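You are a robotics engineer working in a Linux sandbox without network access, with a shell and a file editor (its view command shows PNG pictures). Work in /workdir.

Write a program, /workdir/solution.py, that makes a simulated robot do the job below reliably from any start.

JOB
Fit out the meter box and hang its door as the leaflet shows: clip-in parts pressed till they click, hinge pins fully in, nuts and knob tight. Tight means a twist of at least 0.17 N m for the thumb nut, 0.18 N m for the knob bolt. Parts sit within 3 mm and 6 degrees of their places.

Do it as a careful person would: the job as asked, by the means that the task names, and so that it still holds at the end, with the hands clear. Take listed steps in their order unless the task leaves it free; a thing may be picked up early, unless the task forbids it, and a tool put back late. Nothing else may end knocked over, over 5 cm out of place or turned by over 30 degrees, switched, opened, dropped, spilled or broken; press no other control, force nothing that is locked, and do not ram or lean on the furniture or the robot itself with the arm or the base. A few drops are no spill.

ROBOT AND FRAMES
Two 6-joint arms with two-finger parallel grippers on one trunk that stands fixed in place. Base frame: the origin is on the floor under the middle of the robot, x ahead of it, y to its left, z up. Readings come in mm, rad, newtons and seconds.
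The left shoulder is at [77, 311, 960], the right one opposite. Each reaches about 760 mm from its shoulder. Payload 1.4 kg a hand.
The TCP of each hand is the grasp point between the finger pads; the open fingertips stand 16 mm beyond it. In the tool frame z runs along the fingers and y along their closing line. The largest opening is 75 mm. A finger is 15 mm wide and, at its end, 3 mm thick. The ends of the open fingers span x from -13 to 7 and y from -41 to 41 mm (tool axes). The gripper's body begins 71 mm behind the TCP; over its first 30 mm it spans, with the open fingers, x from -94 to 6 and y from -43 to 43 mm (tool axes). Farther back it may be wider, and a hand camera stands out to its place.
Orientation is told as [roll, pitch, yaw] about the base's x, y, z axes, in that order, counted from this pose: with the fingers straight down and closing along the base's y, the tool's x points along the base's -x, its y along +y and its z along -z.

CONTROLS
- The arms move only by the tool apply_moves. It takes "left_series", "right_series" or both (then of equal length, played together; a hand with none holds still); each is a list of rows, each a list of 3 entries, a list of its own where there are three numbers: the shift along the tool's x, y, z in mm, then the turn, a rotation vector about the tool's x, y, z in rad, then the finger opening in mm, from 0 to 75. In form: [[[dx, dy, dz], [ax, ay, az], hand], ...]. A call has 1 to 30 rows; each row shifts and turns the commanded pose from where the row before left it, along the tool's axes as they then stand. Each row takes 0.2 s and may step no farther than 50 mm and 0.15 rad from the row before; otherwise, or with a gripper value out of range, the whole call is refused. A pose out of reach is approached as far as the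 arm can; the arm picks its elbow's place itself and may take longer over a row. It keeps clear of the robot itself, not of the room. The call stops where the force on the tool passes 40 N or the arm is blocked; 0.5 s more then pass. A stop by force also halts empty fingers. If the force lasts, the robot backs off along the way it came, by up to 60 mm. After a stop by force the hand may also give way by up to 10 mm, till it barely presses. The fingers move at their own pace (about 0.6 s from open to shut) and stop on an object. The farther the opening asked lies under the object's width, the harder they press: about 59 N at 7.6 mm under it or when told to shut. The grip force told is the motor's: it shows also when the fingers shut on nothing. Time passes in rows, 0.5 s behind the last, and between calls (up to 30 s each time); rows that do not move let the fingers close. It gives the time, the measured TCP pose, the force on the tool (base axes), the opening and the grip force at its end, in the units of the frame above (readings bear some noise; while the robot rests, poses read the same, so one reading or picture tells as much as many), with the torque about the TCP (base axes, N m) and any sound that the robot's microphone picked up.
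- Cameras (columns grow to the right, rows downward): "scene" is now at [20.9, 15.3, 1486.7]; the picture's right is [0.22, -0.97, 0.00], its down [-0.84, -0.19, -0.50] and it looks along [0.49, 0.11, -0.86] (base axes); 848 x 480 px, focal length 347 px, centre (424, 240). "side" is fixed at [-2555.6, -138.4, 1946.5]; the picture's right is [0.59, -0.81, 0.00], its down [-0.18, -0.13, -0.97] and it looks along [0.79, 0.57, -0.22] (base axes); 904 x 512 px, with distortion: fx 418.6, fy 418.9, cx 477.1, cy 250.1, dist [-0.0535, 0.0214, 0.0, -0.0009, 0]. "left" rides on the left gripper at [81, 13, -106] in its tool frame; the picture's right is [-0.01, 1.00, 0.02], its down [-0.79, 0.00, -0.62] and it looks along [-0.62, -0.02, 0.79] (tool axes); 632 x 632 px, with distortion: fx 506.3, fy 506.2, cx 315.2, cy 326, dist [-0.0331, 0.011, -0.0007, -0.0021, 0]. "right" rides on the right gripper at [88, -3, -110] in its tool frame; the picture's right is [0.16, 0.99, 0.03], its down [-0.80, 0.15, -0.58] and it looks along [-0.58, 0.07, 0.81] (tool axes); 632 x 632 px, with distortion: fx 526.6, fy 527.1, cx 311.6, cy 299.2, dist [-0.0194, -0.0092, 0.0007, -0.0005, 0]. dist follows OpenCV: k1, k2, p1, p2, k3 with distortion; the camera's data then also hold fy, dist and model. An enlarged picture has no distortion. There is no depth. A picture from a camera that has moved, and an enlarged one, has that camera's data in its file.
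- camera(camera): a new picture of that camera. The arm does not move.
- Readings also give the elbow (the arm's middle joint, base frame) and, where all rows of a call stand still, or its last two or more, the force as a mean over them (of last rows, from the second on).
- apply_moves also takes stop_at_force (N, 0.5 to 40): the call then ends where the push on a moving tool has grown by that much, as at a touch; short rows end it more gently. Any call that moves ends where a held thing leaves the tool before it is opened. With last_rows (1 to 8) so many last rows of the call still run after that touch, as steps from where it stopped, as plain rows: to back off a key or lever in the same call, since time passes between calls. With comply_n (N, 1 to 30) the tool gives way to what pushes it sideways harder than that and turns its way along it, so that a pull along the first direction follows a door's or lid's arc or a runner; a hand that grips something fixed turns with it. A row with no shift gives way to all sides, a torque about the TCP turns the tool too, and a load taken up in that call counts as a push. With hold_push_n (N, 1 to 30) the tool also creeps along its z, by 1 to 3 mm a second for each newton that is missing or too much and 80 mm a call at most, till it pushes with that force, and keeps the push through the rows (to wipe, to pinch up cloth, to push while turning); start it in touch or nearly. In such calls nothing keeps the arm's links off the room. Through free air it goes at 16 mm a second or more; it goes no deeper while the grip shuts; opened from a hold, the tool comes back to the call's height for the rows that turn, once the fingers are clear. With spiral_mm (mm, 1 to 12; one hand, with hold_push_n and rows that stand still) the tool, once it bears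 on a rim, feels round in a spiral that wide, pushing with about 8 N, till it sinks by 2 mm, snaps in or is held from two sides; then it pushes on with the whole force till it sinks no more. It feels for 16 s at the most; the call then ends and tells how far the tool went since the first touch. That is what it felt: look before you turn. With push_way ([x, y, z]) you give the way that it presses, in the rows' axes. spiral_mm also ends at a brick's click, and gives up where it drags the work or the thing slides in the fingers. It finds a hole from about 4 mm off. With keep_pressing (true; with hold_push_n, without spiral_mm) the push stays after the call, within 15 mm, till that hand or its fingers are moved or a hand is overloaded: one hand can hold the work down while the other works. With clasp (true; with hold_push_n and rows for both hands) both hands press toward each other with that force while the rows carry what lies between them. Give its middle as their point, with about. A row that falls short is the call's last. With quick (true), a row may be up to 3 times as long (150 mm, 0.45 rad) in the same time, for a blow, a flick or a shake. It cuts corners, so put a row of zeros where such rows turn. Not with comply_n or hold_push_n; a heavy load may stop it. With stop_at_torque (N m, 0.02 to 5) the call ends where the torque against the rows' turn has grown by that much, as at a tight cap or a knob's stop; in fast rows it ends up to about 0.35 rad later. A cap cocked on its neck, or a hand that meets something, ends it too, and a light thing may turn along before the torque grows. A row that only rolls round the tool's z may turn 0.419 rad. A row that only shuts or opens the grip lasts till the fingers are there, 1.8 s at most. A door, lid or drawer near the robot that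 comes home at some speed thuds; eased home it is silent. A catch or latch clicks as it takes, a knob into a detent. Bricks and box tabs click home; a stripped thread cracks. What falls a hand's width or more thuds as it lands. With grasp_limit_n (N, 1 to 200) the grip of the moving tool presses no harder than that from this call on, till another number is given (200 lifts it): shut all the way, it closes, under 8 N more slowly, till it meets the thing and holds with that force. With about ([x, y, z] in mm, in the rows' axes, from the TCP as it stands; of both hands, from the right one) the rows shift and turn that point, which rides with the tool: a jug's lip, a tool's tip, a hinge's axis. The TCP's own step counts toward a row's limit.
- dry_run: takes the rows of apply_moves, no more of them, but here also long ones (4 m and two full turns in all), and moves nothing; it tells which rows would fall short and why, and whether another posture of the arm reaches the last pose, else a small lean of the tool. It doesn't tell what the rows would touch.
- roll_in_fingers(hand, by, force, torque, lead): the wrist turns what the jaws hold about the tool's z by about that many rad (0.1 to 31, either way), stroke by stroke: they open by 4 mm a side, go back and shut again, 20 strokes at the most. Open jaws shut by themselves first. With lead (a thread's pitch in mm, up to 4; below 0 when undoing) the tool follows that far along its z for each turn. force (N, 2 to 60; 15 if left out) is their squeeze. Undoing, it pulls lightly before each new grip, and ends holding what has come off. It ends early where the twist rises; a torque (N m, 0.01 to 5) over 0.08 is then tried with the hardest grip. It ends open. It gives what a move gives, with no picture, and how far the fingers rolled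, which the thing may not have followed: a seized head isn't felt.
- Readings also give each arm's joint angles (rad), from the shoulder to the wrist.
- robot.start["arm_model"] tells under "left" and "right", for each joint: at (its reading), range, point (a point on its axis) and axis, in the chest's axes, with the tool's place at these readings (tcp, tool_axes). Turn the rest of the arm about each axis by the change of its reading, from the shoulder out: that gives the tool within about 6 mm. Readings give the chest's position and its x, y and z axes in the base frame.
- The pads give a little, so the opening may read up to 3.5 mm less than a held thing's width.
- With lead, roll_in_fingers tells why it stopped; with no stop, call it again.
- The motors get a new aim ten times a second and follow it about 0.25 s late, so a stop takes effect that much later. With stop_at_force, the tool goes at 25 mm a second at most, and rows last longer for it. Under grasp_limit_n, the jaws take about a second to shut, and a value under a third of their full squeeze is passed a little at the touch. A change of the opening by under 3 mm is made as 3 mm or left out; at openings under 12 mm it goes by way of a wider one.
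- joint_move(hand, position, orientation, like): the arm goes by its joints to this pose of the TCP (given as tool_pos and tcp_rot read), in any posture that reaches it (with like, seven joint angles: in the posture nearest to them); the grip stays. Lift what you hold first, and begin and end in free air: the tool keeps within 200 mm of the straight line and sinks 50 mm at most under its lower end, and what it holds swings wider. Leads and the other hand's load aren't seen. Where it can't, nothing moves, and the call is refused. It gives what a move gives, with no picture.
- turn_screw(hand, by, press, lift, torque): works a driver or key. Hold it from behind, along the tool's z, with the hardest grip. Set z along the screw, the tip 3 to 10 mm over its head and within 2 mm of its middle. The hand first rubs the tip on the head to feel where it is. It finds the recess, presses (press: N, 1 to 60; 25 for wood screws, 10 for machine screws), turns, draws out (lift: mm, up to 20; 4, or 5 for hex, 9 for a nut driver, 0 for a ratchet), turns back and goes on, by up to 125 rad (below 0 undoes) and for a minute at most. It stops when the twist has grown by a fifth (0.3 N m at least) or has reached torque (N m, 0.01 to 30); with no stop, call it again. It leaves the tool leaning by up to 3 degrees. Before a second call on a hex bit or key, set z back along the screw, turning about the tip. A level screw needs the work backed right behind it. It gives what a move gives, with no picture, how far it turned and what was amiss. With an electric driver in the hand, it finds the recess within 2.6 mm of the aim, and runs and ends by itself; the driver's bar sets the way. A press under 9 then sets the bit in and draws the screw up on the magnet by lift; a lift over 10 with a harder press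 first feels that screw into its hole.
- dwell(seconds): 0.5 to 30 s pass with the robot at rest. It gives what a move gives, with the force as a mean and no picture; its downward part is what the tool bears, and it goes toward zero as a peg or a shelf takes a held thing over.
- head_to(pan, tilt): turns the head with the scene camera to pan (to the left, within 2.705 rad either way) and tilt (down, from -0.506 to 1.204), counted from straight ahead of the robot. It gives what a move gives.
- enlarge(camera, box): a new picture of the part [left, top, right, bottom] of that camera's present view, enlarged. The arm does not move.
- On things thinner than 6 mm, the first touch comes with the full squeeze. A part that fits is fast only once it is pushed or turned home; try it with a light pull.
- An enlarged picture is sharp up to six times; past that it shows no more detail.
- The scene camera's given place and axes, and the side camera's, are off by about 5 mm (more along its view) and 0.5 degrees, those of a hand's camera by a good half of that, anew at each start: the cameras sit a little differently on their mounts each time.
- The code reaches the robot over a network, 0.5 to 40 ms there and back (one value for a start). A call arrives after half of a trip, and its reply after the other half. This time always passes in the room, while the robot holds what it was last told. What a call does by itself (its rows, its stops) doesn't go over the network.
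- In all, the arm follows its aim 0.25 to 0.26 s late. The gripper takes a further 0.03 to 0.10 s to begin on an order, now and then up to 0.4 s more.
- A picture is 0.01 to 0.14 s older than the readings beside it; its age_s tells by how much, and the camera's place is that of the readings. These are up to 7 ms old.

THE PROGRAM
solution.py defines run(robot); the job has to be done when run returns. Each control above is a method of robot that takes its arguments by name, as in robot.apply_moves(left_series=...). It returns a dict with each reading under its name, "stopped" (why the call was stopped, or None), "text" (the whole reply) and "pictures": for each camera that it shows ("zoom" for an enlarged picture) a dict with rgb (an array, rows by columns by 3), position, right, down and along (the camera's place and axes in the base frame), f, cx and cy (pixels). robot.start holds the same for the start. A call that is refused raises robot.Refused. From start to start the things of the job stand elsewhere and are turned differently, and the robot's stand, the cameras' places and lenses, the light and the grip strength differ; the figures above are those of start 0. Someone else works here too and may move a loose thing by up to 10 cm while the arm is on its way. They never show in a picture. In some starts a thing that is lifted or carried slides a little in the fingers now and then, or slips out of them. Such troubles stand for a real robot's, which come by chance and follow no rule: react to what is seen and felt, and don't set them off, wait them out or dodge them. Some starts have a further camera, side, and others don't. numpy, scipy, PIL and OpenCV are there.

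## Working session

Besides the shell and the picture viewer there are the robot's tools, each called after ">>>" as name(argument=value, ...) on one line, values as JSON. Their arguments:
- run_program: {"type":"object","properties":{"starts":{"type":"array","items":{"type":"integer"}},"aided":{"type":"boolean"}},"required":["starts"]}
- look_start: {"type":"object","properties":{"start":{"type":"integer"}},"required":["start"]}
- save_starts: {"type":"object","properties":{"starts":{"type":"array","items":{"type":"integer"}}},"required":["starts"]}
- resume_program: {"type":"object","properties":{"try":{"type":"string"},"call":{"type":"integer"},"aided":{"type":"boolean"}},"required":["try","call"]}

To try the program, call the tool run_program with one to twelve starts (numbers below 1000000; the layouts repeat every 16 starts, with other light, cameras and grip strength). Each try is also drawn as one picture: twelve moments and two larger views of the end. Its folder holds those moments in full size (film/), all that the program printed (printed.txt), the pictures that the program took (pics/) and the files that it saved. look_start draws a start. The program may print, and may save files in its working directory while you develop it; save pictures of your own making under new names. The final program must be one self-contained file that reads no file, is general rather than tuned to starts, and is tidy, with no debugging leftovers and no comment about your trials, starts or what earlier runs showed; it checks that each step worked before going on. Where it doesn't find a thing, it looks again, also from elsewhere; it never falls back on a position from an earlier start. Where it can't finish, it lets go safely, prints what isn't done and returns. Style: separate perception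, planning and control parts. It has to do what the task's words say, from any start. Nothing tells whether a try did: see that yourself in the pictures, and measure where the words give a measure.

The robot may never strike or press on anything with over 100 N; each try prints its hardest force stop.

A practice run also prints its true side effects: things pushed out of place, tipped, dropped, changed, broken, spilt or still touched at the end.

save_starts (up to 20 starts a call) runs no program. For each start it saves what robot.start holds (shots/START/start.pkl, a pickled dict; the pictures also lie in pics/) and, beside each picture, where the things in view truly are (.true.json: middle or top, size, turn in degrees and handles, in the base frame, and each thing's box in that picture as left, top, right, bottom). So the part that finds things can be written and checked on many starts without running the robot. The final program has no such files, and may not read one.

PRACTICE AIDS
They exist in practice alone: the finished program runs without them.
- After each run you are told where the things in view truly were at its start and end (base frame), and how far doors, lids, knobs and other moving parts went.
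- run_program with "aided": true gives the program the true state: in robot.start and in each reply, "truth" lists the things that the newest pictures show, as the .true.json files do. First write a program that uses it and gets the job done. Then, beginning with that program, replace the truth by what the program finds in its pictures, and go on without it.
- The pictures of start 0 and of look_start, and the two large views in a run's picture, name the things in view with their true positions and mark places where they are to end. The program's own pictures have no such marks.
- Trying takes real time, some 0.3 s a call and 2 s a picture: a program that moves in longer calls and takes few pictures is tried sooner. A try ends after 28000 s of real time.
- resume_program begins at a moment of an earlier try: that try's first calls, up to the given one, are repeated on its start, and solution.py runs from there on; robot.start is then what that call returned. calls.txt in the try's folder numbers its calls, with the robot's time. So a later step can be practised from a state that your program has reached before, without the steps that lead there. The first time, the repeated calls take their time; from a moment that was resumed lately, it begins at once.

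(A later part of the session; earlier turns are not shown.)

```bash
cd /workdir && cat src/a_geometry.py src/b_solids.py src/c_models.py
```

```text
import collections
import copy
import functools
import itertools
import math

import cv2
import numpy as np
from scipy import ndimage

# ======================================================================================
# Geometry.  Lengths are in mm, angles in rad; a pose is a 4 x 4 matrix.
# ======================================================================================

X, Y, Z = np.eye(3)
DEG = math.pi / 180


def norm(v):
    return float(np.linalg.norm(v))


def unit(v):
    v = np.asarray(v, float)
    return v / np.sqrt((v * v).sum(-1, keepdims=True) + 1e-24)


def cross(a, b):
    a, b = np.asarray(a, float), np.asarray(b, float)
    return a[..., [1, 2, 0]] * b[..., [2, 0, 1]] - a[..., [2, 0, 1]] * b[..., [1, 2, 0]]


def wrap(angle, period=2 * math.pi):
    return (angle + period / 2) % period - period / 2


def rot(vector):
    """Rotation matrix of a rotation vector."""
    return cv2.Rodrigues(np.asarray(vector, float))[0]


def rotvec(matrix):
    """Rotation vector of a rotation matrix."""
    m = np.asarray(matrix, float)[:3, :3]
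    v = np.array([m[2, 1] - m[1, 2], m[0, 2] - m[2, 0], m[1, 0] - m[0, 1]]) / 2
    sine, cosine = norm(v), (np.trace(m) - 1) / 2
    if cosine < -0.999:
        axis = unit((m + m.T - 2 * cosine * np.eye(3))[np.argmax(np.diag(m))])
        return axis * math.copysign(math.atan2(sine, cosine), axis @ v)
    return v if sine < 1e-9 else v * math.atan2(sine, cosine) / sine


def pose(position=(0, 0, 0), rotation=None):
    t = np.eye(4)
    t[:3, 3] = position
    if rotation is not None:
        t[:3, :3] = rotation
    return t


def inverse(t):
    return pose(-t[:3, :3].T @ t[:3, 3], t[:3, :3].T)


def apply(t, points):
    return np.asarray(points, float) @ t[:3, :3].T + t[:3, 3]


def shifted(t, offset):
    """The pose moved by an offset given in the outer frame."""
    return pose(t[:3, 3] + offset, t[:3, :3])


def turned(t, vector, about):
    """The pose turned by a rotation vector about a point, both in the outer frame."""
    r = rot(vector)
    return pose(about + r @ (t[:3, 3] - about), r @ t[:3, :3])


def blend(a, b, share):
    turn = rotvec(a[:3, :3].T @ b[:3, :3])
    return pose(a[:3, 3] + share * (b[:3, 3] - a[:3, 3]), a[:3, :3] @ rot(share * turn))


def gap(a, b):
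    """Distance and angle between two poses."""
    return norm(a[:3, 3] - b[:3, 3]), norm(rotvec(a[:3, :3].T @ b[:3, :3]))


def yaw_of(t):
    return math.atan2(t[1, 0], t[0, 0])


def swing(a, b):
    """The smallest rotation that takes direction a to direction b."""
    a, b = unit(a), unit(b)
    axis = cross(a, b)
    if norm(axis) < 1e-9 and a @ b < 0:
        return rot(math.pi * unit(cross(a, X if abs(a[0]) < 0.9 else Y)))
    return rot(unit(axis) * math.atan2(norm(axis), a @ b))


def frame(y_axis, z_axis):
    """Rotation with the given z axis and a y axis as near as can be to the given one."""
    z = unit(z_axis)
    x = unit(cross(y_axis, z))
    return np.column_stack([x, cross(z, x), z])


# ======================================================================================
# Arm kinematics.  Joints are counted alike for both arms, as the right one reads them.
# ======================================================================================

HANDS = ("left", "right")
TOOL_DOWN = np.diag([-1.0, 1.0, -1.0])
ARM_BASE = {"left": np.array([60.0, 300.0, 960.0]), "right": np.array([60.0, -300.0, 960.0])}
JOINT_SIGN = {"left": np.array([-1, 1, 1, 1, -1, -1]), "right": np.ones(6)}
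SHOULDER_OUT, UPPER_ARM, FOREARM, WRIST_LINK = 20.0, 264.0, 252.24, 74.0
FOREARM_BEND, LEAST_BEND = 0.2402, 0.12
TCP_FROM_WRIST = np.array([44.0, 0.0, 166.3])
JOINT_LOW = np.array([-2.58, -1.535, 0.035, -1.535, -1.535, -2.059])
JOINT_HIGH = np.array([2.58, 2.059, 3.054, 1.535, 1.535, 2.059])


def joint_frames(hand, q):
    """Shoulder, elbow, wrist pitch and wrist centre, the six joint axes and the tool's pose."""
    plane = rot(q[0] * Z)
    out, side = plane[:, 0], plane[:, 1]
    pitch = q[1] + q[2] + q[3]
    points = [ARM_BASE[hand] + SHOULDER_OUT * out]
    for length, angle in ((UPPER_ARM, q[1]), (FOREARM, q[1] + q[2] - FOREARM_BEND), (WRIST_LINK, pitch)):
        points.append(points[-1] + length * (math.sin(angle) * out + math.cos(angle) * Z))
    wrist = plane @ rot(pitch * Y)
    r = wrist @ rot(q[4] * X) @ rot(q[5] * Z)
    axes = np.array([Z, side, side, side, wrist[:, 0], r[:, 2]])
    return np.array(points), axes, pose(points[-1] + r @ TCP_FROM_WRIST, r)


def forward(hand, q):
    return joint_frames(hand, q)[2]


def jacobian(hand, q):
    """Shift of the TCP and turn of the tool, in base axes, for each joint's turn."""
    points, axes, tool = joint_frames(hand, q)
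    pivots = np.vstack([ARM_BASE[hand], points, points[-1]])
    return np.vstack([cross(axes, tool[:3, 3] - pivots).T, axes.T])


def solve_joints(hand, tools, offset=np.zeros(6)):
    """Joints for a stack of tool poses, and their margin to the joints' limits (rad) or to full stretch (100 mm)."""
    tools = np.asarray(tools)
    r = tools[..., :3, :3]
    wrist = tools[..., :3, 3] - r @ TCP_FROM_WRIST - ARM_BASE[hand]
    q1 = np.arctan2(wrist[..., 1], wrist[..., 0])
    c, s = np.cos(q1)[..., None], np.sin(q1)[..., None]
    out, side = c * r[..., 0, :] + s * r[..., 1, :], c * r[..., 1, :] - s * r[..., 0, :]
    pitch = wrap(np.arctan2(out[..., 2], r[..., 2, 2]) - 2.0) + 2.0
    q5 = -np.arcsin(np.clip(side[..., 2], -1, 1))
    q6 = np.arctan2(side[..., 0], side[..., 1])
    far = np.hypot(wrist[..., 0], wrist[..., 1]) - SHOULDER_OUT - WRIST_LINK * np.sin(pitch)
    high = wrist[..., 2] - WRIST_LINK * np.cos(pitch)
    cosine = (far ** 2 + high ** 2 - UPPER_ARM ** 2 - FOREARM ** 2) / (2 * UPPER_ARM * FOREARM)
    bend = np.arccos(np.clip(cosine, -1, 1))
    q2 = np.arctan2(far, high) - np.arctan2(FOREARM * np.sin(bend), UPPER_ARM + FOREARM * np.cos(bend))
    q3 = bend + FOREARM_BEND
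    q = np.stack([q1, q2, q3, pitch - q2 - q3, q5, q6], -1)
    slack = (UPPER_ARM + FOREARM) * math.cos((LEAST_BEND + max(offset[2], 0)) / 2) - np.hypot(far, high)
    low, high = JOINT_LOW + np.maximum(offset, 0), JOINT_HIGH + np.minimum(offset, 0)
    return q, np.minimum(np.minimum(q - low, high - q).min(-1), slack / 100)


def pose_from_reading(position, angles):
    roll, pitch, yaw = angles
    return pose(position, rot(yaw * Z) @ rot(pitch * Y) @ rot(roll * X) @ TOOL_DOWN)


def angles_of(tool):
    r = tool[:3, :3] @ TOOL_DOWN
    return [math.atan2(r[2, 1], r[2, 2]), -math.asin(np.clip(r[2, 0], -1, 1)), math.atan2(r[1, 0], r[0, 0])]


# ======================================================================================
# Solid models: things are unions of convex pieces, with flat marks drawn on them.
# ======================================================================================

class Piece:
    """A convex solid between two polygons of equal corner count, counter-clockwise from above."""

    def __init__(self, foot, top, colour, smooth=False, bevel=0.0, weight=1.0):
        self.corners = np.vstack([foot, top]).astype(float)
        self.colour, self.smooth, self.bevel, self.weight = colour, smooth, bevel, weight
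        n = self.sides = len(foot)
        self.faces = [[i, (i + 1) % n, n + (i + 1) % n, n + i] for i in range(n)]
        self.faces += [list(range(n - 1, -1, -1)), list(range(n, 2 * n))]
        areas = [cross(self.corners[f], np.roll(self.corners[f], -1, 0)).sum(0) for f in self.faces]
        centres = np.array([self.corners[f].mean(0) for f in self.faces])
        normals = unit(areas)
        normals *= np.sign(np.sum(normals * (centres - self.corners.mean(0)), 1))[:, None]
        self.planes = np.column_stack([normals, -np.sum(normals * centres, 1)])

    def edges(self):
        """Each edge as its two corners, its two faces and whether it shows only in outline."""
        n = self.sides
        for i in range(n):
            j = (i + 1) % n
            yield i, j, i, n, False
            yield n + i, n + j, i, n + 1, False
            yield j, n + j, i, j, self.smooth

    def moved(self, t):
        corners = apply(t, self.corners)
        return Piece(corners[:self.sides], corners[self.sides:], self.colour, self.smooth, self.bevel, self.weight)


class Mark:
    """A label or a hole's mouth: a flat polygon, seen from the side on which it runs counter-clockwise."""

    def __init__(self, corners, colour, weight=1.0):
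        self.corners, self.colour, self.weight = np.asarray(corners, float), colour, weight
        self.normal = unit(cross(self.corners, np.roll(self.corners, -1, 0)).sum(0))

    def moved(self, t):
        return Mark(apply(t, self.corners), self.colour, self.weight)


def span(extent):
    return (-extent / 2, extent / 2) if np.isscalar(extent) else tuple(sorted(extent))


def rectangle(x, y, z):
    (x0, x1), (y0, y1) = span(x), span(y)
    return np.array([[x0, y0, z], [x1, y0, z], [x1, y1, z], [x0, y1, z]], float)


def circle(radius, z, at=(0, 0), sides=20):
    angle = (np.arange(sides) + 0.5) * 2 * math.pi / sides
    return np.column_stack([at[0] + radius * np.cos(angle), at[1] + radius * np.sin(angle), np.full(sides, z)])


def block(x, y, z, colour, **looks):
    """A cuboid; x and y are either a range or a width about zero."""
    return Piece(rectangle(x, y, z[0]), rectangle(x, y, z[1]), colour, **looks)


def drum(radius, z, colour, at=(0, 0), sides=20, smooth=True, **looks):
    """An upright cylinder or prism; with two radii, a cone's stump."""
    lower, upper = (radius, radius) if np.isscalar(radius) else radius
    return Piece(circle(lower, z[0], at, sides), circle(upper, z[1], at, sides), colour, smooth, **looks)


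def fence(at, size, wall, z, colour, **looks):
    """Four walls round an opening of the given size."""
    (x0, x1), (y0, y1) = np.add(span(size[0]), at[0]), np.add(span(size[1]), at[1])
    return [block((x0 - wall, x1 + wall), (y0 - wall, y0), z, colour, **looks),
            block((x0 - wall, x1 + wall), (y1, y1 + wall), z, colour, **looks),
            block((x0 - wall, x0), (y0, y1), z, colour, **looks),
            block((x1, x1 + wall), (y0, y1), z, colour, **looks)]


class Shape:
    """Pieces and marks, with points sampled along those of their edges that can be seen."""

    def __init__(self, items, spacing=2.0):
        self.pieces = [item for item in items if isinstance(item, Piece)]
        self.marks = [item for item in items if isinstance(item, Mark)]
        self.planes = np.vstack([p.planes for p in self.pieces])
        self.first_plane = np.cumsum([0] + [len(p.planes) for p in self.pieces])[:-1]
        self.corners = np.vstack([item.corners for item in self.pieces + self.marks])
        self.low, self.high = self.corners.min(0), self.corners.max(0)
        self.middle = (self.low + self.high) / 2
        self.radius = float(np.linalg.norm(self.corners - self.middle, axis=1).max())
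        if spacing:
            self._sample_edges(spacing)

    def distances(self, points):
        """Signed distance (a lower bound) from each point to each piece."""
        heights = points @ self.planes[:, :3].T + self.planes[:, 3]
        return np.maximum.reduceat(heights, self.first_plane, axis=-1)

    def blocks(self, points, eye):
        """Which of the points the shape hides from the eye."""
        hidden = np.zeros(len(points), bool)
        offset = self.middle - points
        ahead = np.maximum(np.sum(offset * unit(eye - points), 1), 0)
        near = np.flatnonzero(np.sum(offset ** 2, 1) - ahead ** 2 < self.radius ** 2 + 1)
        if len(near):
            start = (self.planes[:, :3] @ points[near].T + (self.planes[:, 3:] + 0.02)).astype(np.float32)
            climb = (self.planes[:, :3] @ eye + self.planes[:, 3]).astype(np.float32)[:, None] - start
            meet = -start / np.where(np.abs(climb) < 1e-6, np.float32(1e-6), climb)
            enter, leave = meet * (climb < 0), np.where(climb < 0, np.float32(1), meet)
            for piece, first in zip(self.pieces, self.first_plane):
                own = slice(first, first + len(piece.planes))
                hidden[near] |= np.maximum(enter[own].max(0), 0) < np.minimum(leave[own].min(0), 1)
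        return hidden

    def _sample_edges(self, spacing):
        rows, first = [], 0
        for item in self.pieces + self.marks:
            n = len(item.corners)
            if isinstance(item, Mark):
                edges = [(i, (i + 1) % n, item.normal, item.normal, False, 0.0) for i in range(n)]
            else:
                edges = [(a, b, item.planes[f, :3], item.planes[g, :3], smooth, item.bevel)
                         for a, b, f, g, smooth in item.edges()]
            for a, b, normal_a, normal_b, smooth, bevel in edges:
                length = norm(item.corners[a] - item.corners[b])
                count = max(1, round(length / spacing))
                weight = item.weight * min(1.0, 2 * length / spacing)
                rows += [(first + a, first + b, (k + 0.5) / count, *normal_a, *normal_b, smooth, bevel, weight)
                         for k in range(count) if weight and bevel < length * min(k + 0.5, count - k - 0.5) / count]
            first += n
        rows = np.array(rows, float)
        ends, share = rows[:, :2].astype(int), rows[:, 2:3]
        points = self.corners[ends[:, 0]] * (1 - share) + self.corners[ends[:, 1]] * share
        keep, creases = self._real_edges(points, rows[:, 3:6], rows[:, 6:9])
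        self.ends, self.share, self.points = ends[keep], share[keep], points[keep]
        self.tangents = unit(self.corners[self.ends[:, 1]] - self.corners[self.ends[:, 0]])
        self.normal_a, self.normal_b = rows[keep, 3:6], rows[keep, 6:9]
        self.smooth, self.bevel, self.weight = rows[keep, 9] > 0, rows[keep, 10], rows[keep, 11]
        self.crease = creases[keep]

    def _real_edges(self, points, normal_a, normal_b):
        """Drops edges that are buried, or that only join flush faces of one colour; flags inside corners."""
        cosine = np.sum(normal_a * normal_b, 1, keepdims=True)
        along_a, along_b = unit(cosine * normal_a - normal_b), unit(cosine * normal_b - normal_a)
        colours = np.array([p.colour for p in self.pieces] + [""])

        def colour_at(offset):
            distances = self.distances(points + offset)
            return colours[np.where(distances.min(1) < 0, distances.argmin(1), -1)]

        own = colour_at(-0.03 * (normal_a + normal_b))
        on_a, on_b = colour_at(0.1 * along_a + 0.01 * normal_a), colour_at(0.1 * along_b + 0.01 * normal_b)
        covered = (on_a != "")[:, None]
        beyond, outward = np.where(covered, -along_b, -along_a), np.where(covered, normal_b, normal_a)
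        under, over = colour_at(0.1 * beyond - 0.01 * outward), colour_at(0.1 * beyond + 0.01 * outward)
        joint = (on_a != "") != (on_b != "")
        mark = cosine[:, 0] > 0.9999
        keep = mark | ~((on_a != "") & (on_b != "") | joint & (under == own) & (over == ""))
        return keep, joint & (over != "") & ~mark
< truncated lines 342-382 >
...t show from the eye."""
        s = self.shape
        eye = self.local(eye)
        rays = unit(eye - s.points)
        face_a, face_b = np.sum(rays * s.normal_a, 1), np.sum(rays * s.normal_b, 1)
        outline = ((face_a > 0) != (face_b > 0)) & ~s.crease
        index = np.flatnonzero(np.where(s.smooth, outline, np.maximum(face_a, face_b) > 0.03))
        index = index[thin_out(len(index), limit)]
        index = index[~s.blocks(s.points[index], eye)]
        both = s.normal_a[index] + s.normal_b[index]
        across = unit(cross(rays[index], s.tangents[index]))
        across *= np.sign(np.sum(across * both, 1))[:, None]
        bulge = np.where(outline[index, None], across, unit(both)) - both
        points = s.points[index] + (s.bevel * ~s.crease)[index, None] * bulge
        soft = (s.bevel[index] > 0) & ~outline[index]
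        return index, self.world(points), s.weight[index] * np.where(soft | s.crease[index], 0.4, 1.0)



def paint(canvas, points, value):
    """Fills the convex outline of some points, given in pixels."""
    outline = cv2.convexHull(np.rint(np.clip(points, -1e4, 1e4) * 8).astype(np.int32))
    cv2.fillConvexPoly(canvas, outline, value, cv2.LINE_4, 3)


def layers(bodies, marks=False):
    """The bodies' pieces with their corners in the room, the lowest first."""
    items = [(item, body.world(item.corners)) for body in bodies
             for item in body.shape.pieces + (body.shape.marks if marks else [])]
    return sorted(items, key=lambda pair: round(pair[1][:, 2].max() + 0.5 * isinstance(pair[0], Mark), 2))


class Relief:
    """The height of whatever is uppermost, on a millimetre grid over the bench; `void` is the gap in front of it."""

    CORNER, SIZE = np.array([100, -800]), (900, 1700)

    def __init__(self, bench, void, bodies):
        self.bench = bench
        heights = np.zeros(self.SIZE, np.int16)
        paint(heights, (void[:, :2] - self.CORNER)[:, ::-1], -1000)
        for _, corners in layers(bodies):
            paint(heights, (corners[:, :2] - self.CORNER)[:, ::-1], round(10 * (corners[:, 2].max() - bench)))
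        self._grown = {0: heights}

    def grown(self, margin):
        """The heights with everything widened (or narrowed) by a whole number of millimetres."""
        if margin not in self._grown:
            nearest = max(m for m in self._grown if 0 <= m <= max(margin, 0))
            change, steps = cv2.dilate if margin > 0 else cv2.erode, abs(margin - nearest)
            square = round(0.41 * abs(margin)) - round(0.41 * nearest)
            cross = cv2.getStructuringElement(cv2.MORPH_CROSS, (3, 3))
            self._grown[margin] = change(change(self._grown[nearest], None, iterations=square), cross,
                                         iterations=steps - square)
        return self._grown[margin]

    def cells(self, points):
        row = np.clip(points[..., 0] + (0.5 - self.CORNER[0]), 0, self.SIZE[0] - 1).astype(np.int32)
        column = np.clip(points[..., 1] + (0.5 - self.CORNER[1]), 0, self.SIZE[1] - 1).astype(np.int32)
        return row * self.SIZE[1] + column

    def height(self, points, margin=0):
        return self.bench + self.grown(margin).ravel()[self.cells(np.asarray(points))] / 10

# ======================================================================================
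# The kit's parts at full size (a kit is some percent larger or smaller as a whole).
# Each part's frame has the box's axes once it is fitted: x right, y back, z up.
# ======================================================================================

ALONG_X = pose(rotation=rot(Y * math.pi / 2))
BENCH_TOP, BOARD_TOP, FLOOR, RAIL_TOP, RIM = -25.8, -11.7, 2.3, 7.8, 59.9
BOARD_X, BOARD_Y, BENCH_HALF, BENCH_FRONT = (-459.6, 459.6), (-195.2, 154.4), 575.0, -231.0
STUDS = ((-92.0, -10.0), (92.0, -10.0))
CABLE_HOLES, EARTH_HOLE = ((-88.0, -67.0), (88.0, -67.0)), (-42.0, -67.0)
KNOB_HOLE, HINGE_Y, HINGE_Z, HINGE_END = (0.0, -83.0), 112.0, 62.0, 134.0
RACK = np.array([-381.8, -141.35, BOARD_TOP])
PINS_IN_RACK = [pose(RACK + (30.5, y, 21.8), rot(-Y * math.pi / 2)) for y in (-24, 24)]
KNOB_IN_RACK = pose(RACK + (59.0, 0.0, 12.2), rot(Z * math.pi / 8))
FUSE_BASES, BASE_FLOOR = ((30.8, 25.5), (62.8, 25.5), (94.8, 25.5)), 10.7
SWITCH_FRAME, METER_FRAME, LINK_FRAME = (-89.1, 26.5), (-29.05, 2.4), (36.75, -37.55)
CUT_OUT, DOOR_TOP = (-29.0, 45.9), 13.55


def box_items():
    items = fence((0, 0), (260.8, 200.8), 1.6, (FLOOR, RIM), "steel") + [block(264, 204, (0, FLOOR), "steel")]
    items += [block(228.3, (y - 6.6, y + 6.6), (FLOOR, RAIL_TOP), "steel", weight=0.5) for y in (-10.1, 67.5)]
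    items += [drum(2.9, (RAIL_TOP, 22.0), "steel", at, 12) for at in STUDS]
    items += [Mark(circle(8.3, FLOOR, at), "hole") for at in CABLE_HOLES]
    items += [Mark(circle(5.8, FLOOR, EARTH_HOLE), "hole"), Mark(circle(3.1, RIM + 0.2, KNOB_HOLE, 12), "hole"),
              block(22.2, (-100.4, -73.0), (53.0, RIM + 0.2), "steel")]
    for side, ends in itertools.product((-1, 1), ((92.0, 104.0), (122.0, HINGE_END))):
        items.append(drum(5.25, sorted(side * np.array(ends)), "steel", (-HINGE_Z, HINGE_Y), 16).moved(ALONG_X))
    return items


def board_items():
    items = [block(BOARD_X, BOARD_Y, (BENCH_TOP, BOARD_TOP), "wood")]
    for side in (-1, 1):
        for x, y in (((107, 151), (-108, -102)), ((132, 151), (-102, -81)), ((132, 151), (82, 110))):
            items.append(block(side * np.array(x), y, (BOARD_TOP, 7), "iron", weight=0))
    return items


def rack_items():
    items = [block((-42.8, 76.6), 83.5, (0, 7.7), "wood"), block((45, 73), 28, (7.7, 26.2), "wood")]
    for y in (-24, 24):
        items += [block((-9, 23), (y - 9, y + 9), (7.7, 19.8), "wood"),
                  block((-9, 23), (y - 9, y - 2.4), (19.8, 24), "wood"),
                  block((-9, 23), (y + 2.4, y + 9), (19.8, 24), "wood"),
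                  block((-28, -16.7), (y - 2.7, y + 2.7), (7.7, 16.3), "wood")]
    return [item.moved(pose(RACK)) for item in items]


def fuse_board_items():
    items = [block(240, 123, (0, 4.1), "brown", bevel=0.5)]
    items += [Mark(circle(3.55, 4.1, (x, -37.5), 12), "hole") for x, _ in STUDS]
    for at, size in ((SWITCH_FRAME, (18.7, 54.9)), (METER_FRAME, (52.7, 92.7)), (LINK_FRAME, (44.7, 16.8))):
        items += fence(at, size, 3.0, (4.1, 9.1), "black")
    for at in FUSE_BASES:
        items += fence(at, (14.55, 42.5), 4.85, (BASE_FLOOR, 19.0), "white")
        items.append(block(24.25, 52.2, (4.1, BASE_FLOOR), "white").moved(pose((*at, 0))))
    return items


def door_items():
    x, y = CUT_OUT
    items = [block(271.3, 211.3, (0, DOOR_TOP), "steel"), block(68, (-17, -7), (33, 41.5), "steel", bevel=1.5),
             Mark(rectangle((x - 23.75, x + 23.75), (y - 18.75, y + 18.75), DOOR_TOP), "hole"),
             Mark(rectangle((31.7, 88.6), (27.3, 64.4), DOOR_TOP), "yellow"),
             Mark(circle(4.25, DOOR_TOP, KNOB_HOLE, 12), "hole")]
    for side in (-1, 1):
        strap = sorted((side * 105.2, side * 120.7))
        items += [block((side * 26, side * 34), (-17, -7), (DOOR_TOP, 33), "steel", bevel=1.0),
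                  block(strap, (85.3, 107.5), (DOOR_TOP, DOOR_TOP + 1.6), "steel"),
                  drum(5.25, strap, "steel", (-13.0, HINGE_Y), 16).moved(ALONG_X)]
    return items


def meter_items():
    return [block(51.8, 92, (0, 7.9), "black", bevel=0.8), block(51.5, (-14.9, 46), (7.9, 34.3), "black", bevel=2.0),
            block(42.9, (-42.9, -20), (7.9, 18.2), "black", bevel=0.7),
            Mark(rectangle(44.5, (-14.3, 42.0), 34.3), "white"), Mark(rectangle(37.2, (19.8, 34.65), 34.3), "ink"),
            *(Mark(circle(3.0, 18.2, (x, -31.3), 12), "brass") for x in (-15, -5, 5, 15))]


def grommet_items(radius, colour):
    spigot, recess = radius - 5.0, radius - 6.5
    return [drum((spigot - 1.3, spigot), (0, 1.6), colour, weight=0.6), drum(spigot, (1.6, 5.5), colour, weight=0.6),
            drum(radius, (5.5, 14.0), colour), drum((radius, recess), (14.0, 17.0), colour, weight=0.6)]


def nut_items():
    return [drum(7.0, (0, 6.0), "brass"), drum(11.6, (6.0, 16.0), "brass", sides=12),
            Mark(circle(3.1, 16.0), "hole"), Mark(circle(3.1, 0.0)[::-1], "hole")]


def carrier_items():
    return [block(14, 42, (0, 11.3), "white", bevel=0.6), block(14, 42, (11.3, 16.9), "ivory", bevel=1.5),
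            block(11, 30, (16.9, 31), "white", bevel=2.6)]


def link_items():
    return [block(44, 15.8, (0, 8.2), "black", bevel=1.0), block(39.8, 11.2, (8.2, 19.1), "brass", bevel=0.5),
            *(Mark(circle(3.25, 19.1, (x, 0), 12), "screw") for x in (-13, 0, 13))]


def switch_items():
    return [block(17.9, 54, (0, 23.9), "white", bevel=0.7), block(17.9, 28, (23.9, 33.1), "white", bevel=0.7),
            block(12, 5.8, (33.1, 39), "red", bevel=1.0)]


def pin_items():
    return [drum((0.4, 2.0), (0, 4.5), "steel", sides=12), drum(2.0, (4.5, 43.5), "steel", sides=12),
            drum(5.5, (43.5, 61.0), "steel")]


def window_items():
    return [*fence((0, 0), (40, 30), 3.4, (0, 4.0), "black"), *fence((0, 0), (40, 30), 8.0, (4.0, 12.7), "black")]


def knob_items():
    return [drum(15.0, (20.5, 32.0), "black", sides=8, smooth=False, bevel=0.5), drum(8.0, (14.0, 20.5), "black"),
            drum(2.8, (0, 14.0), "steel", sides=12)]


BOX, BOARD, RACK_SHAPE = Shape(box_items(), 3.0), Shape(board_items(), 8.0), Shape(rack_items())
UP, DOWN, ON_X, ON_Y = [np.eye(3)], [rot(X * math.pi)], [rot(Y * math.pi / 2)], [rot(X * math.pi / 2)]


def bench_relief(home, bodies):
    """The relief of some bodies on the bench; `home` is the box as it first stood there."""
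    void = home.world(rectangle(3000, (BENCH_FRONT - 800, BENCH_FRONT - 45), BENCH_TOP))
    return Relief(void[0, 2], void, bodies)


class Kind:
    """A sort of part.

    `colour` tells it from the bench, `rests` are the ways it can lie, `folds` counts the turns about z that
    leave it alike, `holds` are the pairs of faces to take it by, and `weight` is in newtons.
    """

    def __init__(self, name, items, colour, rests, folds, holds, weight=0.2):
        self.name, self.colour, self.rests, self.holds, self.weight = name, colour, rests, holds, weight
        self.round, self.large = folds >= 8, Shape(items, 0).radius > 100
        self.shape = Shape(items, 3.0 if self.large else 1.5)
        self.stands = rests[:2] if len(rests) > 1 and abs(rests[1][2, 2]) < 0.1 else rests[:1]
        self.alike = np.array([pose(rotation=rot(Z * 2 * math.pi * k / folds)) for k in range(folds)])


Hold = collections.namedtuple("Hold", "across width length z at", defaults=[(0, 0)])

CABLE_GROMMET = Kind("cable grommet", grommet_items(13.0, "black"), "black", UP + ON_X + DOWN, 24,
                     [Hold(X, 25.7, 9, (5.5, 14))])
EARTH_GROMMET = Kind("earth grommet", grommet_items(10.6, "green"), "green", UP + ON_X + DOWN, 24,
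                     [Hold(X, 21.0, 9, (5.5, 14))])
FUSE_BOARD = Kind("fuse board", fuse_board_items(), "brown", UP, 1,
                  [Hold(Y, 52.2, 24, (4.1, 19), FUSE_BASES[0]), Hold(X, 4.85, 36, (11, 19), (21.1, 23)),
                   Hold(X, 36.85, 36, (11, 19), (37.1, 23))], 2.0)
NUT = Kind("thumb nut", nut_items(), "brass", UP + ON_X + DOWN, 12, [Hold(X, 22.5, 9, (6, 16))])
CARRIER = Kind("fuse carrier", carrier_items(), "white", UP + ON_X + DOWN + ON_Y, 2,
               [Hold(X, 11, 27, (18, 30)), Hold(Y, 30, 9, (18, 30)), Hold(Y, 42, 13, (0, 16)), Hold(X, 14, 40, (0, 16))])
LINK = Kind("neutral link", link_items(), "brass", UP + ON_Y + DOWN, 2,
            [Hold(Y, 11.2, 39, (8.2, 19)), Hold(X, 39.8, 11, (8.2, 19))], 0.4)
SWITCH = Kind("main switch", switch_items(), "white", UP + ON_X + ON_Y, 2,
              [Hold(X, 17.9, 28, (15, 33)), Hold(Y, 54, 17, (8, 23.9)), Hold(Y, 28, 17, (23.9, 33))], 0.5)
METER = Kind("electric meter", meter_items(), "black", UP + ON_X + [ON_X[0].T], 1,
             [Hold(X, 51.5, 44, (12, 33), (0, 7)), Hold(Y, 60.9, 44, (19, 33), (0, 15.5))], 1.5)
COVER = Kind("terminal cover", [block(48.6, 28.6, (0, 15.9), "yellow", bevel=0.6)], "yellow", UP + ON_Y, 2,
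             [Hold(X, 48.6, 28, (2, 15.9)), Hold(Y, 28.6, 48, (2, 15.9))])
DOOR = Kind("case door", door_items(), "steel", UP, 1,
            [Hold(Y, 10, 50, (33, 41.5), (0, -12)), Hold(X, 68, 10, (20, 41), (0, -12))], 4.0)
PIN = Kind("hinge pin", pin_items(), "steel", [rot(Y * 85 * DEG)], 24, [Hold(X, 10.9, 7, (43.5, 61))])
KNOB = Kind("knob bolt", knob_items(), "black", DOWN + [rot(Y * 62 * DEG)] + ON_X, 8, [Hold(X, 27.7, 11, (20.5, 32))])
WINDOW = Kind("sight window", window_items(), "black", UP + DOWN, 2,
              [Hold(X, 56, 45, (4, 12.7)), Hold(Y, 46, 55, (4, 12.7))])


# ======================================================================================
# The gripper, in the tool's frame.
# ======================================================================================

FINGER_FRONT, FINGERTIP = 6.0, 16.5
FINGER_SECTIONS = (  # z, x of the back edge, then the inner and outer face's distance from the opening
    (15.0, -6.2, -0.2, 2.55), (-11.5, -29.8, 0.7, 7.3), (-37.0, -54.3, 2.75, 17.9),
    (-51.0, -94.0, 4.0, 23.0), (-65.0, -94.0, 4.0, 24.0))


def finger_rings(opening, side):
    return [rectangle((back, FINGER_FRONT), (side * (opening / 2 + inner), side * (opening / 2 + outer)), z)
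            for z, back, inner, outer in FINGER_SECTIONS]


@functools.lru_cache(maxsize=64)
def gripper_shape(opening):
    """What the gripper hides from a camera, and the outline of its fingers."""
    items = [block((-88, 7), 120, (-85, -64), "dark", weight=0), drum(29, (-200, -85), "dark", (-44, 0), 8, weight=0)]
    for side in (-1, 1):
        rings = finger_rings(opening, side)
        items += [Piece(rings[k + 1], rings[k], "dark", weight=float(k < 2)) for k in range(4)]
    shape = Shape(items, 1.5)
    shape.smooth[:] = True
    return shape


@functools.lru_cache(maxsize=256)
def gripper_balls(opening, camera=(90, 0, -118)):
    """Balls (x, y, z, radius) that cover the gripper and its camera, for checking clearances."""
    balls = []
    for side in (-1, 1):
        rings = finger_rings(opening, side)
        rings[0][:, 2] = FINGERTIP
        for k, (step, radius) in enumerate(((3.5, 0.0), (6.5, 1.0), (12.0, 3.0), (16.0, 4.0))):
            for share in np.arange(0, 1, step / (rings[k][0, 2] - rings[k + 1][0, 2])):
                ring = rings[k] + share * (rings[k + 1] - rings[k])
                for a, b in zip(ring, np.roll(ring, -1, 0)):
                    count = math.ceil(norm(b - a) / (2 * step))
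                    balls += [(*(a + (b - a) * i / count), radius) for i in range(count)]
    balls += [(x, y, -75, 13) for x in (-80, -60, -40, -20, -2) for y in (-33, -11, 11, 33)]
    balls += [(-44, 0, z, 33) for z in (-100, -125, -150, -175)] + [(-78, 0, -95, 22), (*camera, 17)]
    balls += [(*(np.array([-15, 0, camera[2]]) * (1 - t) + np.array(camera) * t), 8) for t in np.arange(0.1, 1, 0.1)]
    return np.array(balls, float)
```

```bash
cd /workdir && sed -n 155,205p src/b_solids.py; cat src/d_fitting.py
```

```text
        beyond, outward = np.where(covered, -along_b, -along_a), np.where(covered, normal_b, normal_a)
        under, over = colour_at(0.1 * beyond - 0.01 * outward), colour_at(0.1 * beyond + 0.01 * outward)
        joint = (on_a != "") != (on_b != "")
        mark = cosine[:, 0] > 0.9999
        keep = mark | ~((on_a != "") & (on_b != "") | joint & (under == own) & (over == ""))
        return keep, joint & (over != "") & ~mark


class Body:
    """A shape at a pose and scale."""

    def __init__(self, shape, place, scale=1.0):
        self.shape, self.pose, self.scale = shape, place, scale

    def at(self, place):
        return Body(self.shape, place, self.scale)

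    def world(self, points):
        return apply(self.pose, np.asarray(points, float) * self.scale)

    def place(self, local):
        """The pose in the room of a pose given in the shape's own measures."""
        return pose(self.world(local[:3, 3]), self.pose[:3, :3] @ local[:3, :3])

    def local(self, points):
        return (np.asarray(points, float) - self.pose[:3, 3]) @ self.pose[:3, :3] / self.scale

    @property
    def middle(self):
        return self.world(self.shape.middle)

    @property
    def radius(self):
        return self.shape.radius * self.scale

    @property
    def corners(self):
        return self.world(self.shape.corners)

    def distance(self, points):
        return self.shape.distances(self.local(points)).min(-1) * self.scale

    def hides(self, points, eye):
        return self.shape.blocks(self.local(points), self.local(eye))

    def visible_edges(self, eye, limit=math.inf):
        """Indices, positions and weights of the edge samples that show from the eye."""
        s = self.shape
        eye = self.local(eye)
        rays = unit(eye - s.points)
        face_a, face_b = np.sum(rays * s.normal_a, 1), np.sum(rays * s.normal_b, 1)

# ======================================================================================
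# Perception, part 1: fitting solid models to the edges in pictures.
# ======================================================================================

DIRECTIONS = 8


class View:
    """A picture without distortion, with the pose of its camera (x right, y down, z ahead)."""

    def __init__(self, picture, place=None):
        self.rgb, self.f = picture["rgb"], float(picture["f"])
        self.centre = np.array([picture["cx"], picture["cy"]]) - 0.5
        self.size = np.array(self.rgb.shape[1::-1])
        if picture.get("dist") is not None:
            wanted = np.array([[self.f, 0, self.centre[0]], [0, self.f, self.centre[1]], [0, 0, 1]])
            lens = wanted.copy()
            lens[1, 1] = picture["fy"]
            maps = cv2.initUndistortRectifyMap(lens, np.array(picture["dist"], float), None, wanted,
                                               self.rgb.shape[1::-1], cv2.CV_32FC1)
            self.rgb = cv2.remap(self.rgb, *maps, cv2.INTER_CUBIC, borderMode=cv2.BORDER_REPLICATE)
        self.pose = camera_pose(picture) if place is None else place
        self.blockers = []

    @property
    def eye(self):
        return self.pose[:3, 3]

    def move_to(self, place):
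        """Corrects the camera's pose; what rides with the camera goes along."""
        motion, self.pose = place @ inverse(self.pose), place
        self.blockers = [body.at(motion @ body.pose) for body in self.blockers]

    def project(self, points):
        local = (np.asarray(points, float) - self.eye) @ self.pose[:3, :3]
        return local[..., :2] / np.maximum(local[..., 2:], 1e-3) * self.f + self.centre

    def ray(self, pixel):
        flat = (np.asarray(pixel, float) - self.centre) / self.f
        return unit(np.concatenate([flat, np.ones_like(flat[..., :1])], -1)) @ self.pose[:3, :3].T

    def at_height(self, pixel, z):
        ray = self.ray(pixel)
        return self.eye + ray * (z - self.eye[2]) / ray[..., 2:]

    def shows(self, pixels, border=4):
        return ((pixels > border) & (pixels < self.size - 1 - border)).all(-1)

    def pixels_per_mm(self, point):
        return self.f / max((point - self.eye) @ self.pose[:3, 2], 1.0)

    def area(self, body):
        return cv2.contourArea(cv2.convexHull(self.project(body.corners).astype(np.float32)))

    def reduced(self, factor):
        size = self.size // factor
        rgb = cv2.resize(self.rgb[:size[1] * factor, :size[0] * factor], size.tolist(), interpolation=cv2.INTER_AREA)
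        cx, cy = (self.centre + 0.5) / factor
        return View({"rgb": rgb, "f": self.f / factor, "cx": cx, "cy": cy}, self.pose)

    def tensor(self):
        """Products of the colour gradient's components, relative to the brightness round about."""
        image = cv2.GaussianBlur(self.rgb.astype(np.float32), (0, 0), 0.7)
        gx, gy = cv2.Sobel(image, -1, 1, 0, scale=0.125), cv2.Sobel(image, -1, 0, 1, scale=0.125)
        total = np.ones((1, 3))
        light = (cv2.blur(cv2.transform(image, total / 3), (25, 25)) + 30) ** 2
        return cv2.merge([cv2.transform(p, total) / light for p in (gx * gx, gx * gy, gy * gy)])

    def edge_maps(self):
        """For each of a few directions: how good an edge of that direction lies close to each pixel."""
        maps = []
        for angle in np.arange(DIRECTIONS) * math.pi / DIRECTIONS:
            c, s = math.cos(angle), math.sin(angle)
            across = cv2.transform(self.tensor, 5 * np.array([[c * c, 2 * c * s, s * s]]) - [4, 0, 4])
            strength = np.maximum(np.sqrt(np.maximum(across, 0)) - 0.01, 0)
            maps.append(cv2.GaussianBlur(cv2.dilate(strength / (strength + 0.04), None), (0, 0), 0.8))
        return np.array(maps) - 0.5 * np.mean(maps, 0)

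    def edge_profiles(self, pixels, normals, reach):
        """Along each normal, pixel by pixel: how good an edge peaks there (0 to 1), and its exact offset."""
        steps = np.arange(-reach - 1, reach + 2, dtype=np.float32)
        tangents = normals[:, ::-1] * [1, -1]
        line = pixels[:, None] + normals[:, None] * steps[:, None]
        t = sum(cv2.remap(self.tensor, (line + side * tangents[:, None]).astype(np.float32), None,
                          cv2.INTER_LINEAR, borderMode=cv2.BORDER_REPLICATE) for side in (-2, 0, 2)) / 3
        nx, ny = normals[:, :1].astype(np.float32), normals[:, 1:].astype(np.float32)
        across = np.maximum(t[..., 0] * nx * nx + 2 * t[..., 1] * nx * ny + t[..., 2] * ny * ny, 0)
        strength = np.sqrt(np.maximum(across - 5 * (t[..., 0] + t[..., 2] - across), 0))[:, 1:-1]
        slope = np.sqrt(across)
        before, here, after = slope[:, :-2], slope[:, 1:-1], slope[:, 2:]
        peak = (here > before) & (here >= after)
        offsets = steps[1:-1] + peak * 0.5 * (before - after) / np.minimum(before - 2 * here + after, -1e-9)
        strength = np.maximum(strength - 0.004, 0)
        rival = ndimage.maximum_filter1d(here, 9, axis=1)
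        return peak * strength / (0.7 * strength + 0.3 * rival + 0.025), offsets


def camera_pose(picture):
    u, _, vt = np.linalg.svd(np.column_stack([picture["right"], picture["down"], picture["along"]]))
    return pose(picture["position"], u @ vt)


def stitch(pictures):
    """Joins enlarged pictures of one camera into one."""
    f = min(p["f"] for p in pictures)
    centres = [np.array([p["cx"], p["cy"]]) for p in pictures]
    low = np.min([-c * f / p["f"] for p, c in zip(pictures, centres)], 0)
    high = np.max([(p["rgb"].shape[1::-1] - c) * f / p["f"] for p, c in zip(pictures, centres)], 0)
    width, height = np.rint(high - low).astype(int).tolist()
    canvas = np.zeros((height, width, 3), np.uint8)
    for picture, centre in zip(pictures, centres):
        k = f / picture["f"]
        matrix = np.column_stack([k * np.eye(2), k * (-0.5 - centre) - low - 0.5])
        padded = cv2.copyMakeBorder(picture["rgb"], 1, 1, 1, 1, cv2.BORDER_REPLICATE)
        cv2.warpAffine(padded, matrix, (width, height), canvas, borderMode=cv2.BORDER_TRANSPARENT)
    return {**pictures[0], "rgb": canvas, "f": f, "cx": -low[0], "cy": -low[1]}


def spread(shift, turn, axes=None):
    """Square root of a pose's covariance, from its deviations along and about three axes."""
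    axes = np.eye(3) if axes is None else axes[:3, :3]
    matrix = np.zeros((6, 6))
    matrix[:3, :3], matrix[3:, 3:] = axes * shift, axes * turn
    return matrix


def twist_pose(twist, pivot):
    """The motion that turns about the pivot by the twist's last three numbers and shifts by its first three."""
    return shifted(turned(np.eye(4), twist[3:], pivot), twist[:3])


def pose_twist(motion, pivot):
    return np.concatenate([apply(motion, pivot) - pivot, rotvec(motion)])


class EdgeSet:
    """The edge samples of some bodies that one view should show, and how they move with a twist."""

    def __init__(self, view, bodies, blockers, pivot, limit):
        found = [np.zeros((0, 8))]
        for number, body in enumerate(bodies):
            index, points, weights = body.visible_edges(view.eye)
            tangents = body.shape.tangents[index] @ body.pose[:3, :3].T
            found.append(np.column_stack([points, tangents, weights, np.full(len(index), number)]))
        found = np.vstack(found)
        found = found[view.shows(view.project(found[:, :3]))]
        found = found[thin_out(len(found), 2 * limit)]
        for number, other in enumerate([*bodies, *blockers, *view.blockers]):
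            found = found[(found[:, 7] == number) | ~other.hides(found[:, :3], view.eye)]
        found = found[thin_out(len(found), limit)]
        self.points, self.weights = found[:, :3], found[:, 6]
        self.pixels = view.project(self.points)
        self.normals = unit(view.project(self.points + 0.1 * found[:, 3:6]) - self.pixels)[:, ::-1] * [-1, 1]
        local = (self.points - view.eye) @ view.pose[:3, :3]
        depth = -np.sum(self.normals * local[:, :2], 1) / local[:, 2]
        gain = (np.column_stack([self.normals, depth]) * view.f / local[:, 2:]) @ view.pose[:3, :3].T
        self.slopes = np.hstack([gain, cross(self.points - pivot, gain)])


def thin_out(count, limit):
    return np.arange(count) if count <= limit else np.linspace(0, count - 1, limit).astype(int)


class Fit:
    """What `align` found: the motion, the share of edges that agree, and the information about the twist."""

    def __init__(self, twist, pivot, score, information, samples):
        self.twist, self.pivot, self.motion = twist, pivot, twist_pose(twist, pivot)
        self.score, self.information, self.samples = score, information, samples


def _attraction(quality, offsets, width):
    """For each place on each profile: the pull of the best edge near by, and that edge's offset."""
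    pull, target = np.zeros_like(quality), offsets.copy()
    count = quality.shape[1]
    reach = min(int(2.2 * width) + 1, count - 1)
    for step in range(-reach, reach + 1):
        source, here = slice(max(step, 0), count + min(step, 0)), slice(max(-step, 0), count + min(-step, 0))
        candidate = quality[:, source] * np.float32(math.exp(-0.5 * (step / width) ** 2))
        np.copyto(target[:, here], offsets[:, source], where=candidate > pull[:, here])
        np.maximum(pull[:, here], candidate, out=pull[:, here])
    return pull, target


def _descend(slopes, weights, quality, offsets, centre, tries, widths):
    """Iterated edge matching from many first guesses at once, on the linearised problem."""
    count, size = slopes.shape
    reach = quality.shape[1] // 2
    rows = np.arange(count) * quality.shape[1] + reach
    products = (slopes[:, :, None] * slopes[:, None, :]).reshape(count, -1)
    for width in widths:
        pull, target = _attraction(quality, offsets, width)
        for _ in range(3):
            where = rows + np.clip(np.rint(tries @ slopes.T), -reach, reach).astype(int)
            gain = pull.ravel()[where] * (weights * min(1.0, 60 / weights.sum()) / width ** 2)
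            matrix = (gain @ products).reshape(-1, size, size) + np.eye(size)
            tries = np.linalg.solve(matrix, ((gain * target.ravel()[where]) @ slopes - centre)[..., None])[..., 0]
        where = rows + np.clip(np.rint(tries @ slopes.T), -reach, reach).astype(int)
        agreement = pull.ravel()[where] * weights
        merit = agreement.sum(1) / weights.sum() - 0.003 * np.sum((tries + centre) ** 2, 1)
        order = np.argsort(-merit)[:max(1, len(tries) // 2)]
        tries = tries[order]
    return tries[0], agreement[order[0]]


def align(views, bodies, uncertainty, pivot=None, blockers=(), tries=120, limit=500):
    """Finds the one rigid motion of the bodies that lays their edges on those in the views.

    `uncertainty` (6 x n, see `spread`) tells how far the twist about the pivot may be from zero.
    """
    pivot = bodies[0].middle if pivot is None else pivot
    random = np.random.default_rng(0)
    state = np.zeros(uncertainty.shape[1])
    for scatter, count in ((1.2, tries), (0.3, tries // 4), (0.0, 1)):
        motion = twist_pose(uncertainty @ state, pivot)
        moved = [body.at(motion @ body.pose) for body in bodies]
        sets = [EdgeSet(view, moved, blockers, apply(motion, pivot), limit if count == 1 else limit // 2)
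                for view in views]
        slopes, weights = np.vstack([s.slopes for s in sets]), np.concatenate([s.weights for s in sets])
        if weights.sum() < 5:
            return Fit(np.zeros(6), pivot, 0.0, np.zeros((6, 6)), 0)
        wander = scatter * float(np.percentile(np.linalg.norm(slopes @ uncertainty, axis=1), 80))
        reach = int(min(2.5 * wander + 6, 150))
        profiles = [view.edge_profiles(s.pixels, s.normals, reach) for view, s in zip(views, sets) if len(s.pixels)]
        guesses = scatter * random.standard_normal((max(count, 1), len(state)))
        guesses[0] = 0
        widths = [w for w in (12.0, 6.0, 3.0) if w < wander] + [1.8, 1.2]
        step, agreement = _descend(slopes @ uncertainty, weights, np.vstack([p[0] for p in profiles]),
                                   np.vstack([p[1] for p in profiles]), state, guesses, widths)
        state += step
    information = slopes.T @ (slopes * agreement[:, None]) * min(1.0, 60 / weights.sum())
    return Fit(uncertainty @ state, pivot, float(agreement.sum() / weights.sum()), information, len(weights))



def align_widely(view, bodies, uncertainty, pivot, blockers=()):
    """`align` for a large uncertainty: first on a reduced picture, from several starting places."""
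    random, coarse = np.random.default_rng(0), view.reduced(2)
    best, best_score = np.eye(4), -1.0
    for attempt in range(10):
        start = twist_pose(uncertainty @ random.standard_normal(uncertainty.shape[1]) * 0.5 * (attempt > 0), pivot)
        for share in (0.7, 0.25):
            fit = align([coarse], [body.at(start @ body.pose) for body in bodies], share * uncertainty, pivot, blockers, 300)
            start = fit.motion @ start
        if fit.score > best_score:
            best, best_score = start, fit.score
        if best_score > 0.5:
            break
    fit = align([view], [body.at(best @ body.pose) for body in bodies], spread(2.0, 0.008), apply(best, pivot), blockers)
    return Fit(pose_twist(fit.motion @ best, pivot), pivot, fit.score, fit.information, fit.samples)


def slide(view, body, reach):
    """Slides a body level, by up to `reach` pixels, to where its edges agree best: the score and the body."""
    index, points, weights = body.visible_edges(view.eye, 160)
    pixels = view.project(points)
    along = view.project(points + 0.1 * body.shape.tangents[index] @ body.pose[:3, :3].T) - pixels
    direction = np.rint(np.arctan2(along[:, 0], -along[:, 1]) * DIRECTIONS / math.pi).astype(int) % DIRECTIONS
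    inside = view.shows(pixels, reach)
    column, row = np.rint(pixels[inside] - reach).astype(int).T
    windows = np.lib.stride_tricks.sliding_window_view(view.edge_maps, (2 * reach + 1,) * 2, (1, 2))
    scores = np.tensordot(weights[inside].astype(np.float32), windows[direction[inside], row, column], 1)
    shift = np.array(np.unravel_index(scores.argmax(), scores.shape))[::-1] - reach
    middle = view.at_height(view.project(body.middle) + shift, body.middle[2])
    return float(scores.max() / weights.sum()), body.at(shifted(body.pose, middle - body.middle))
```

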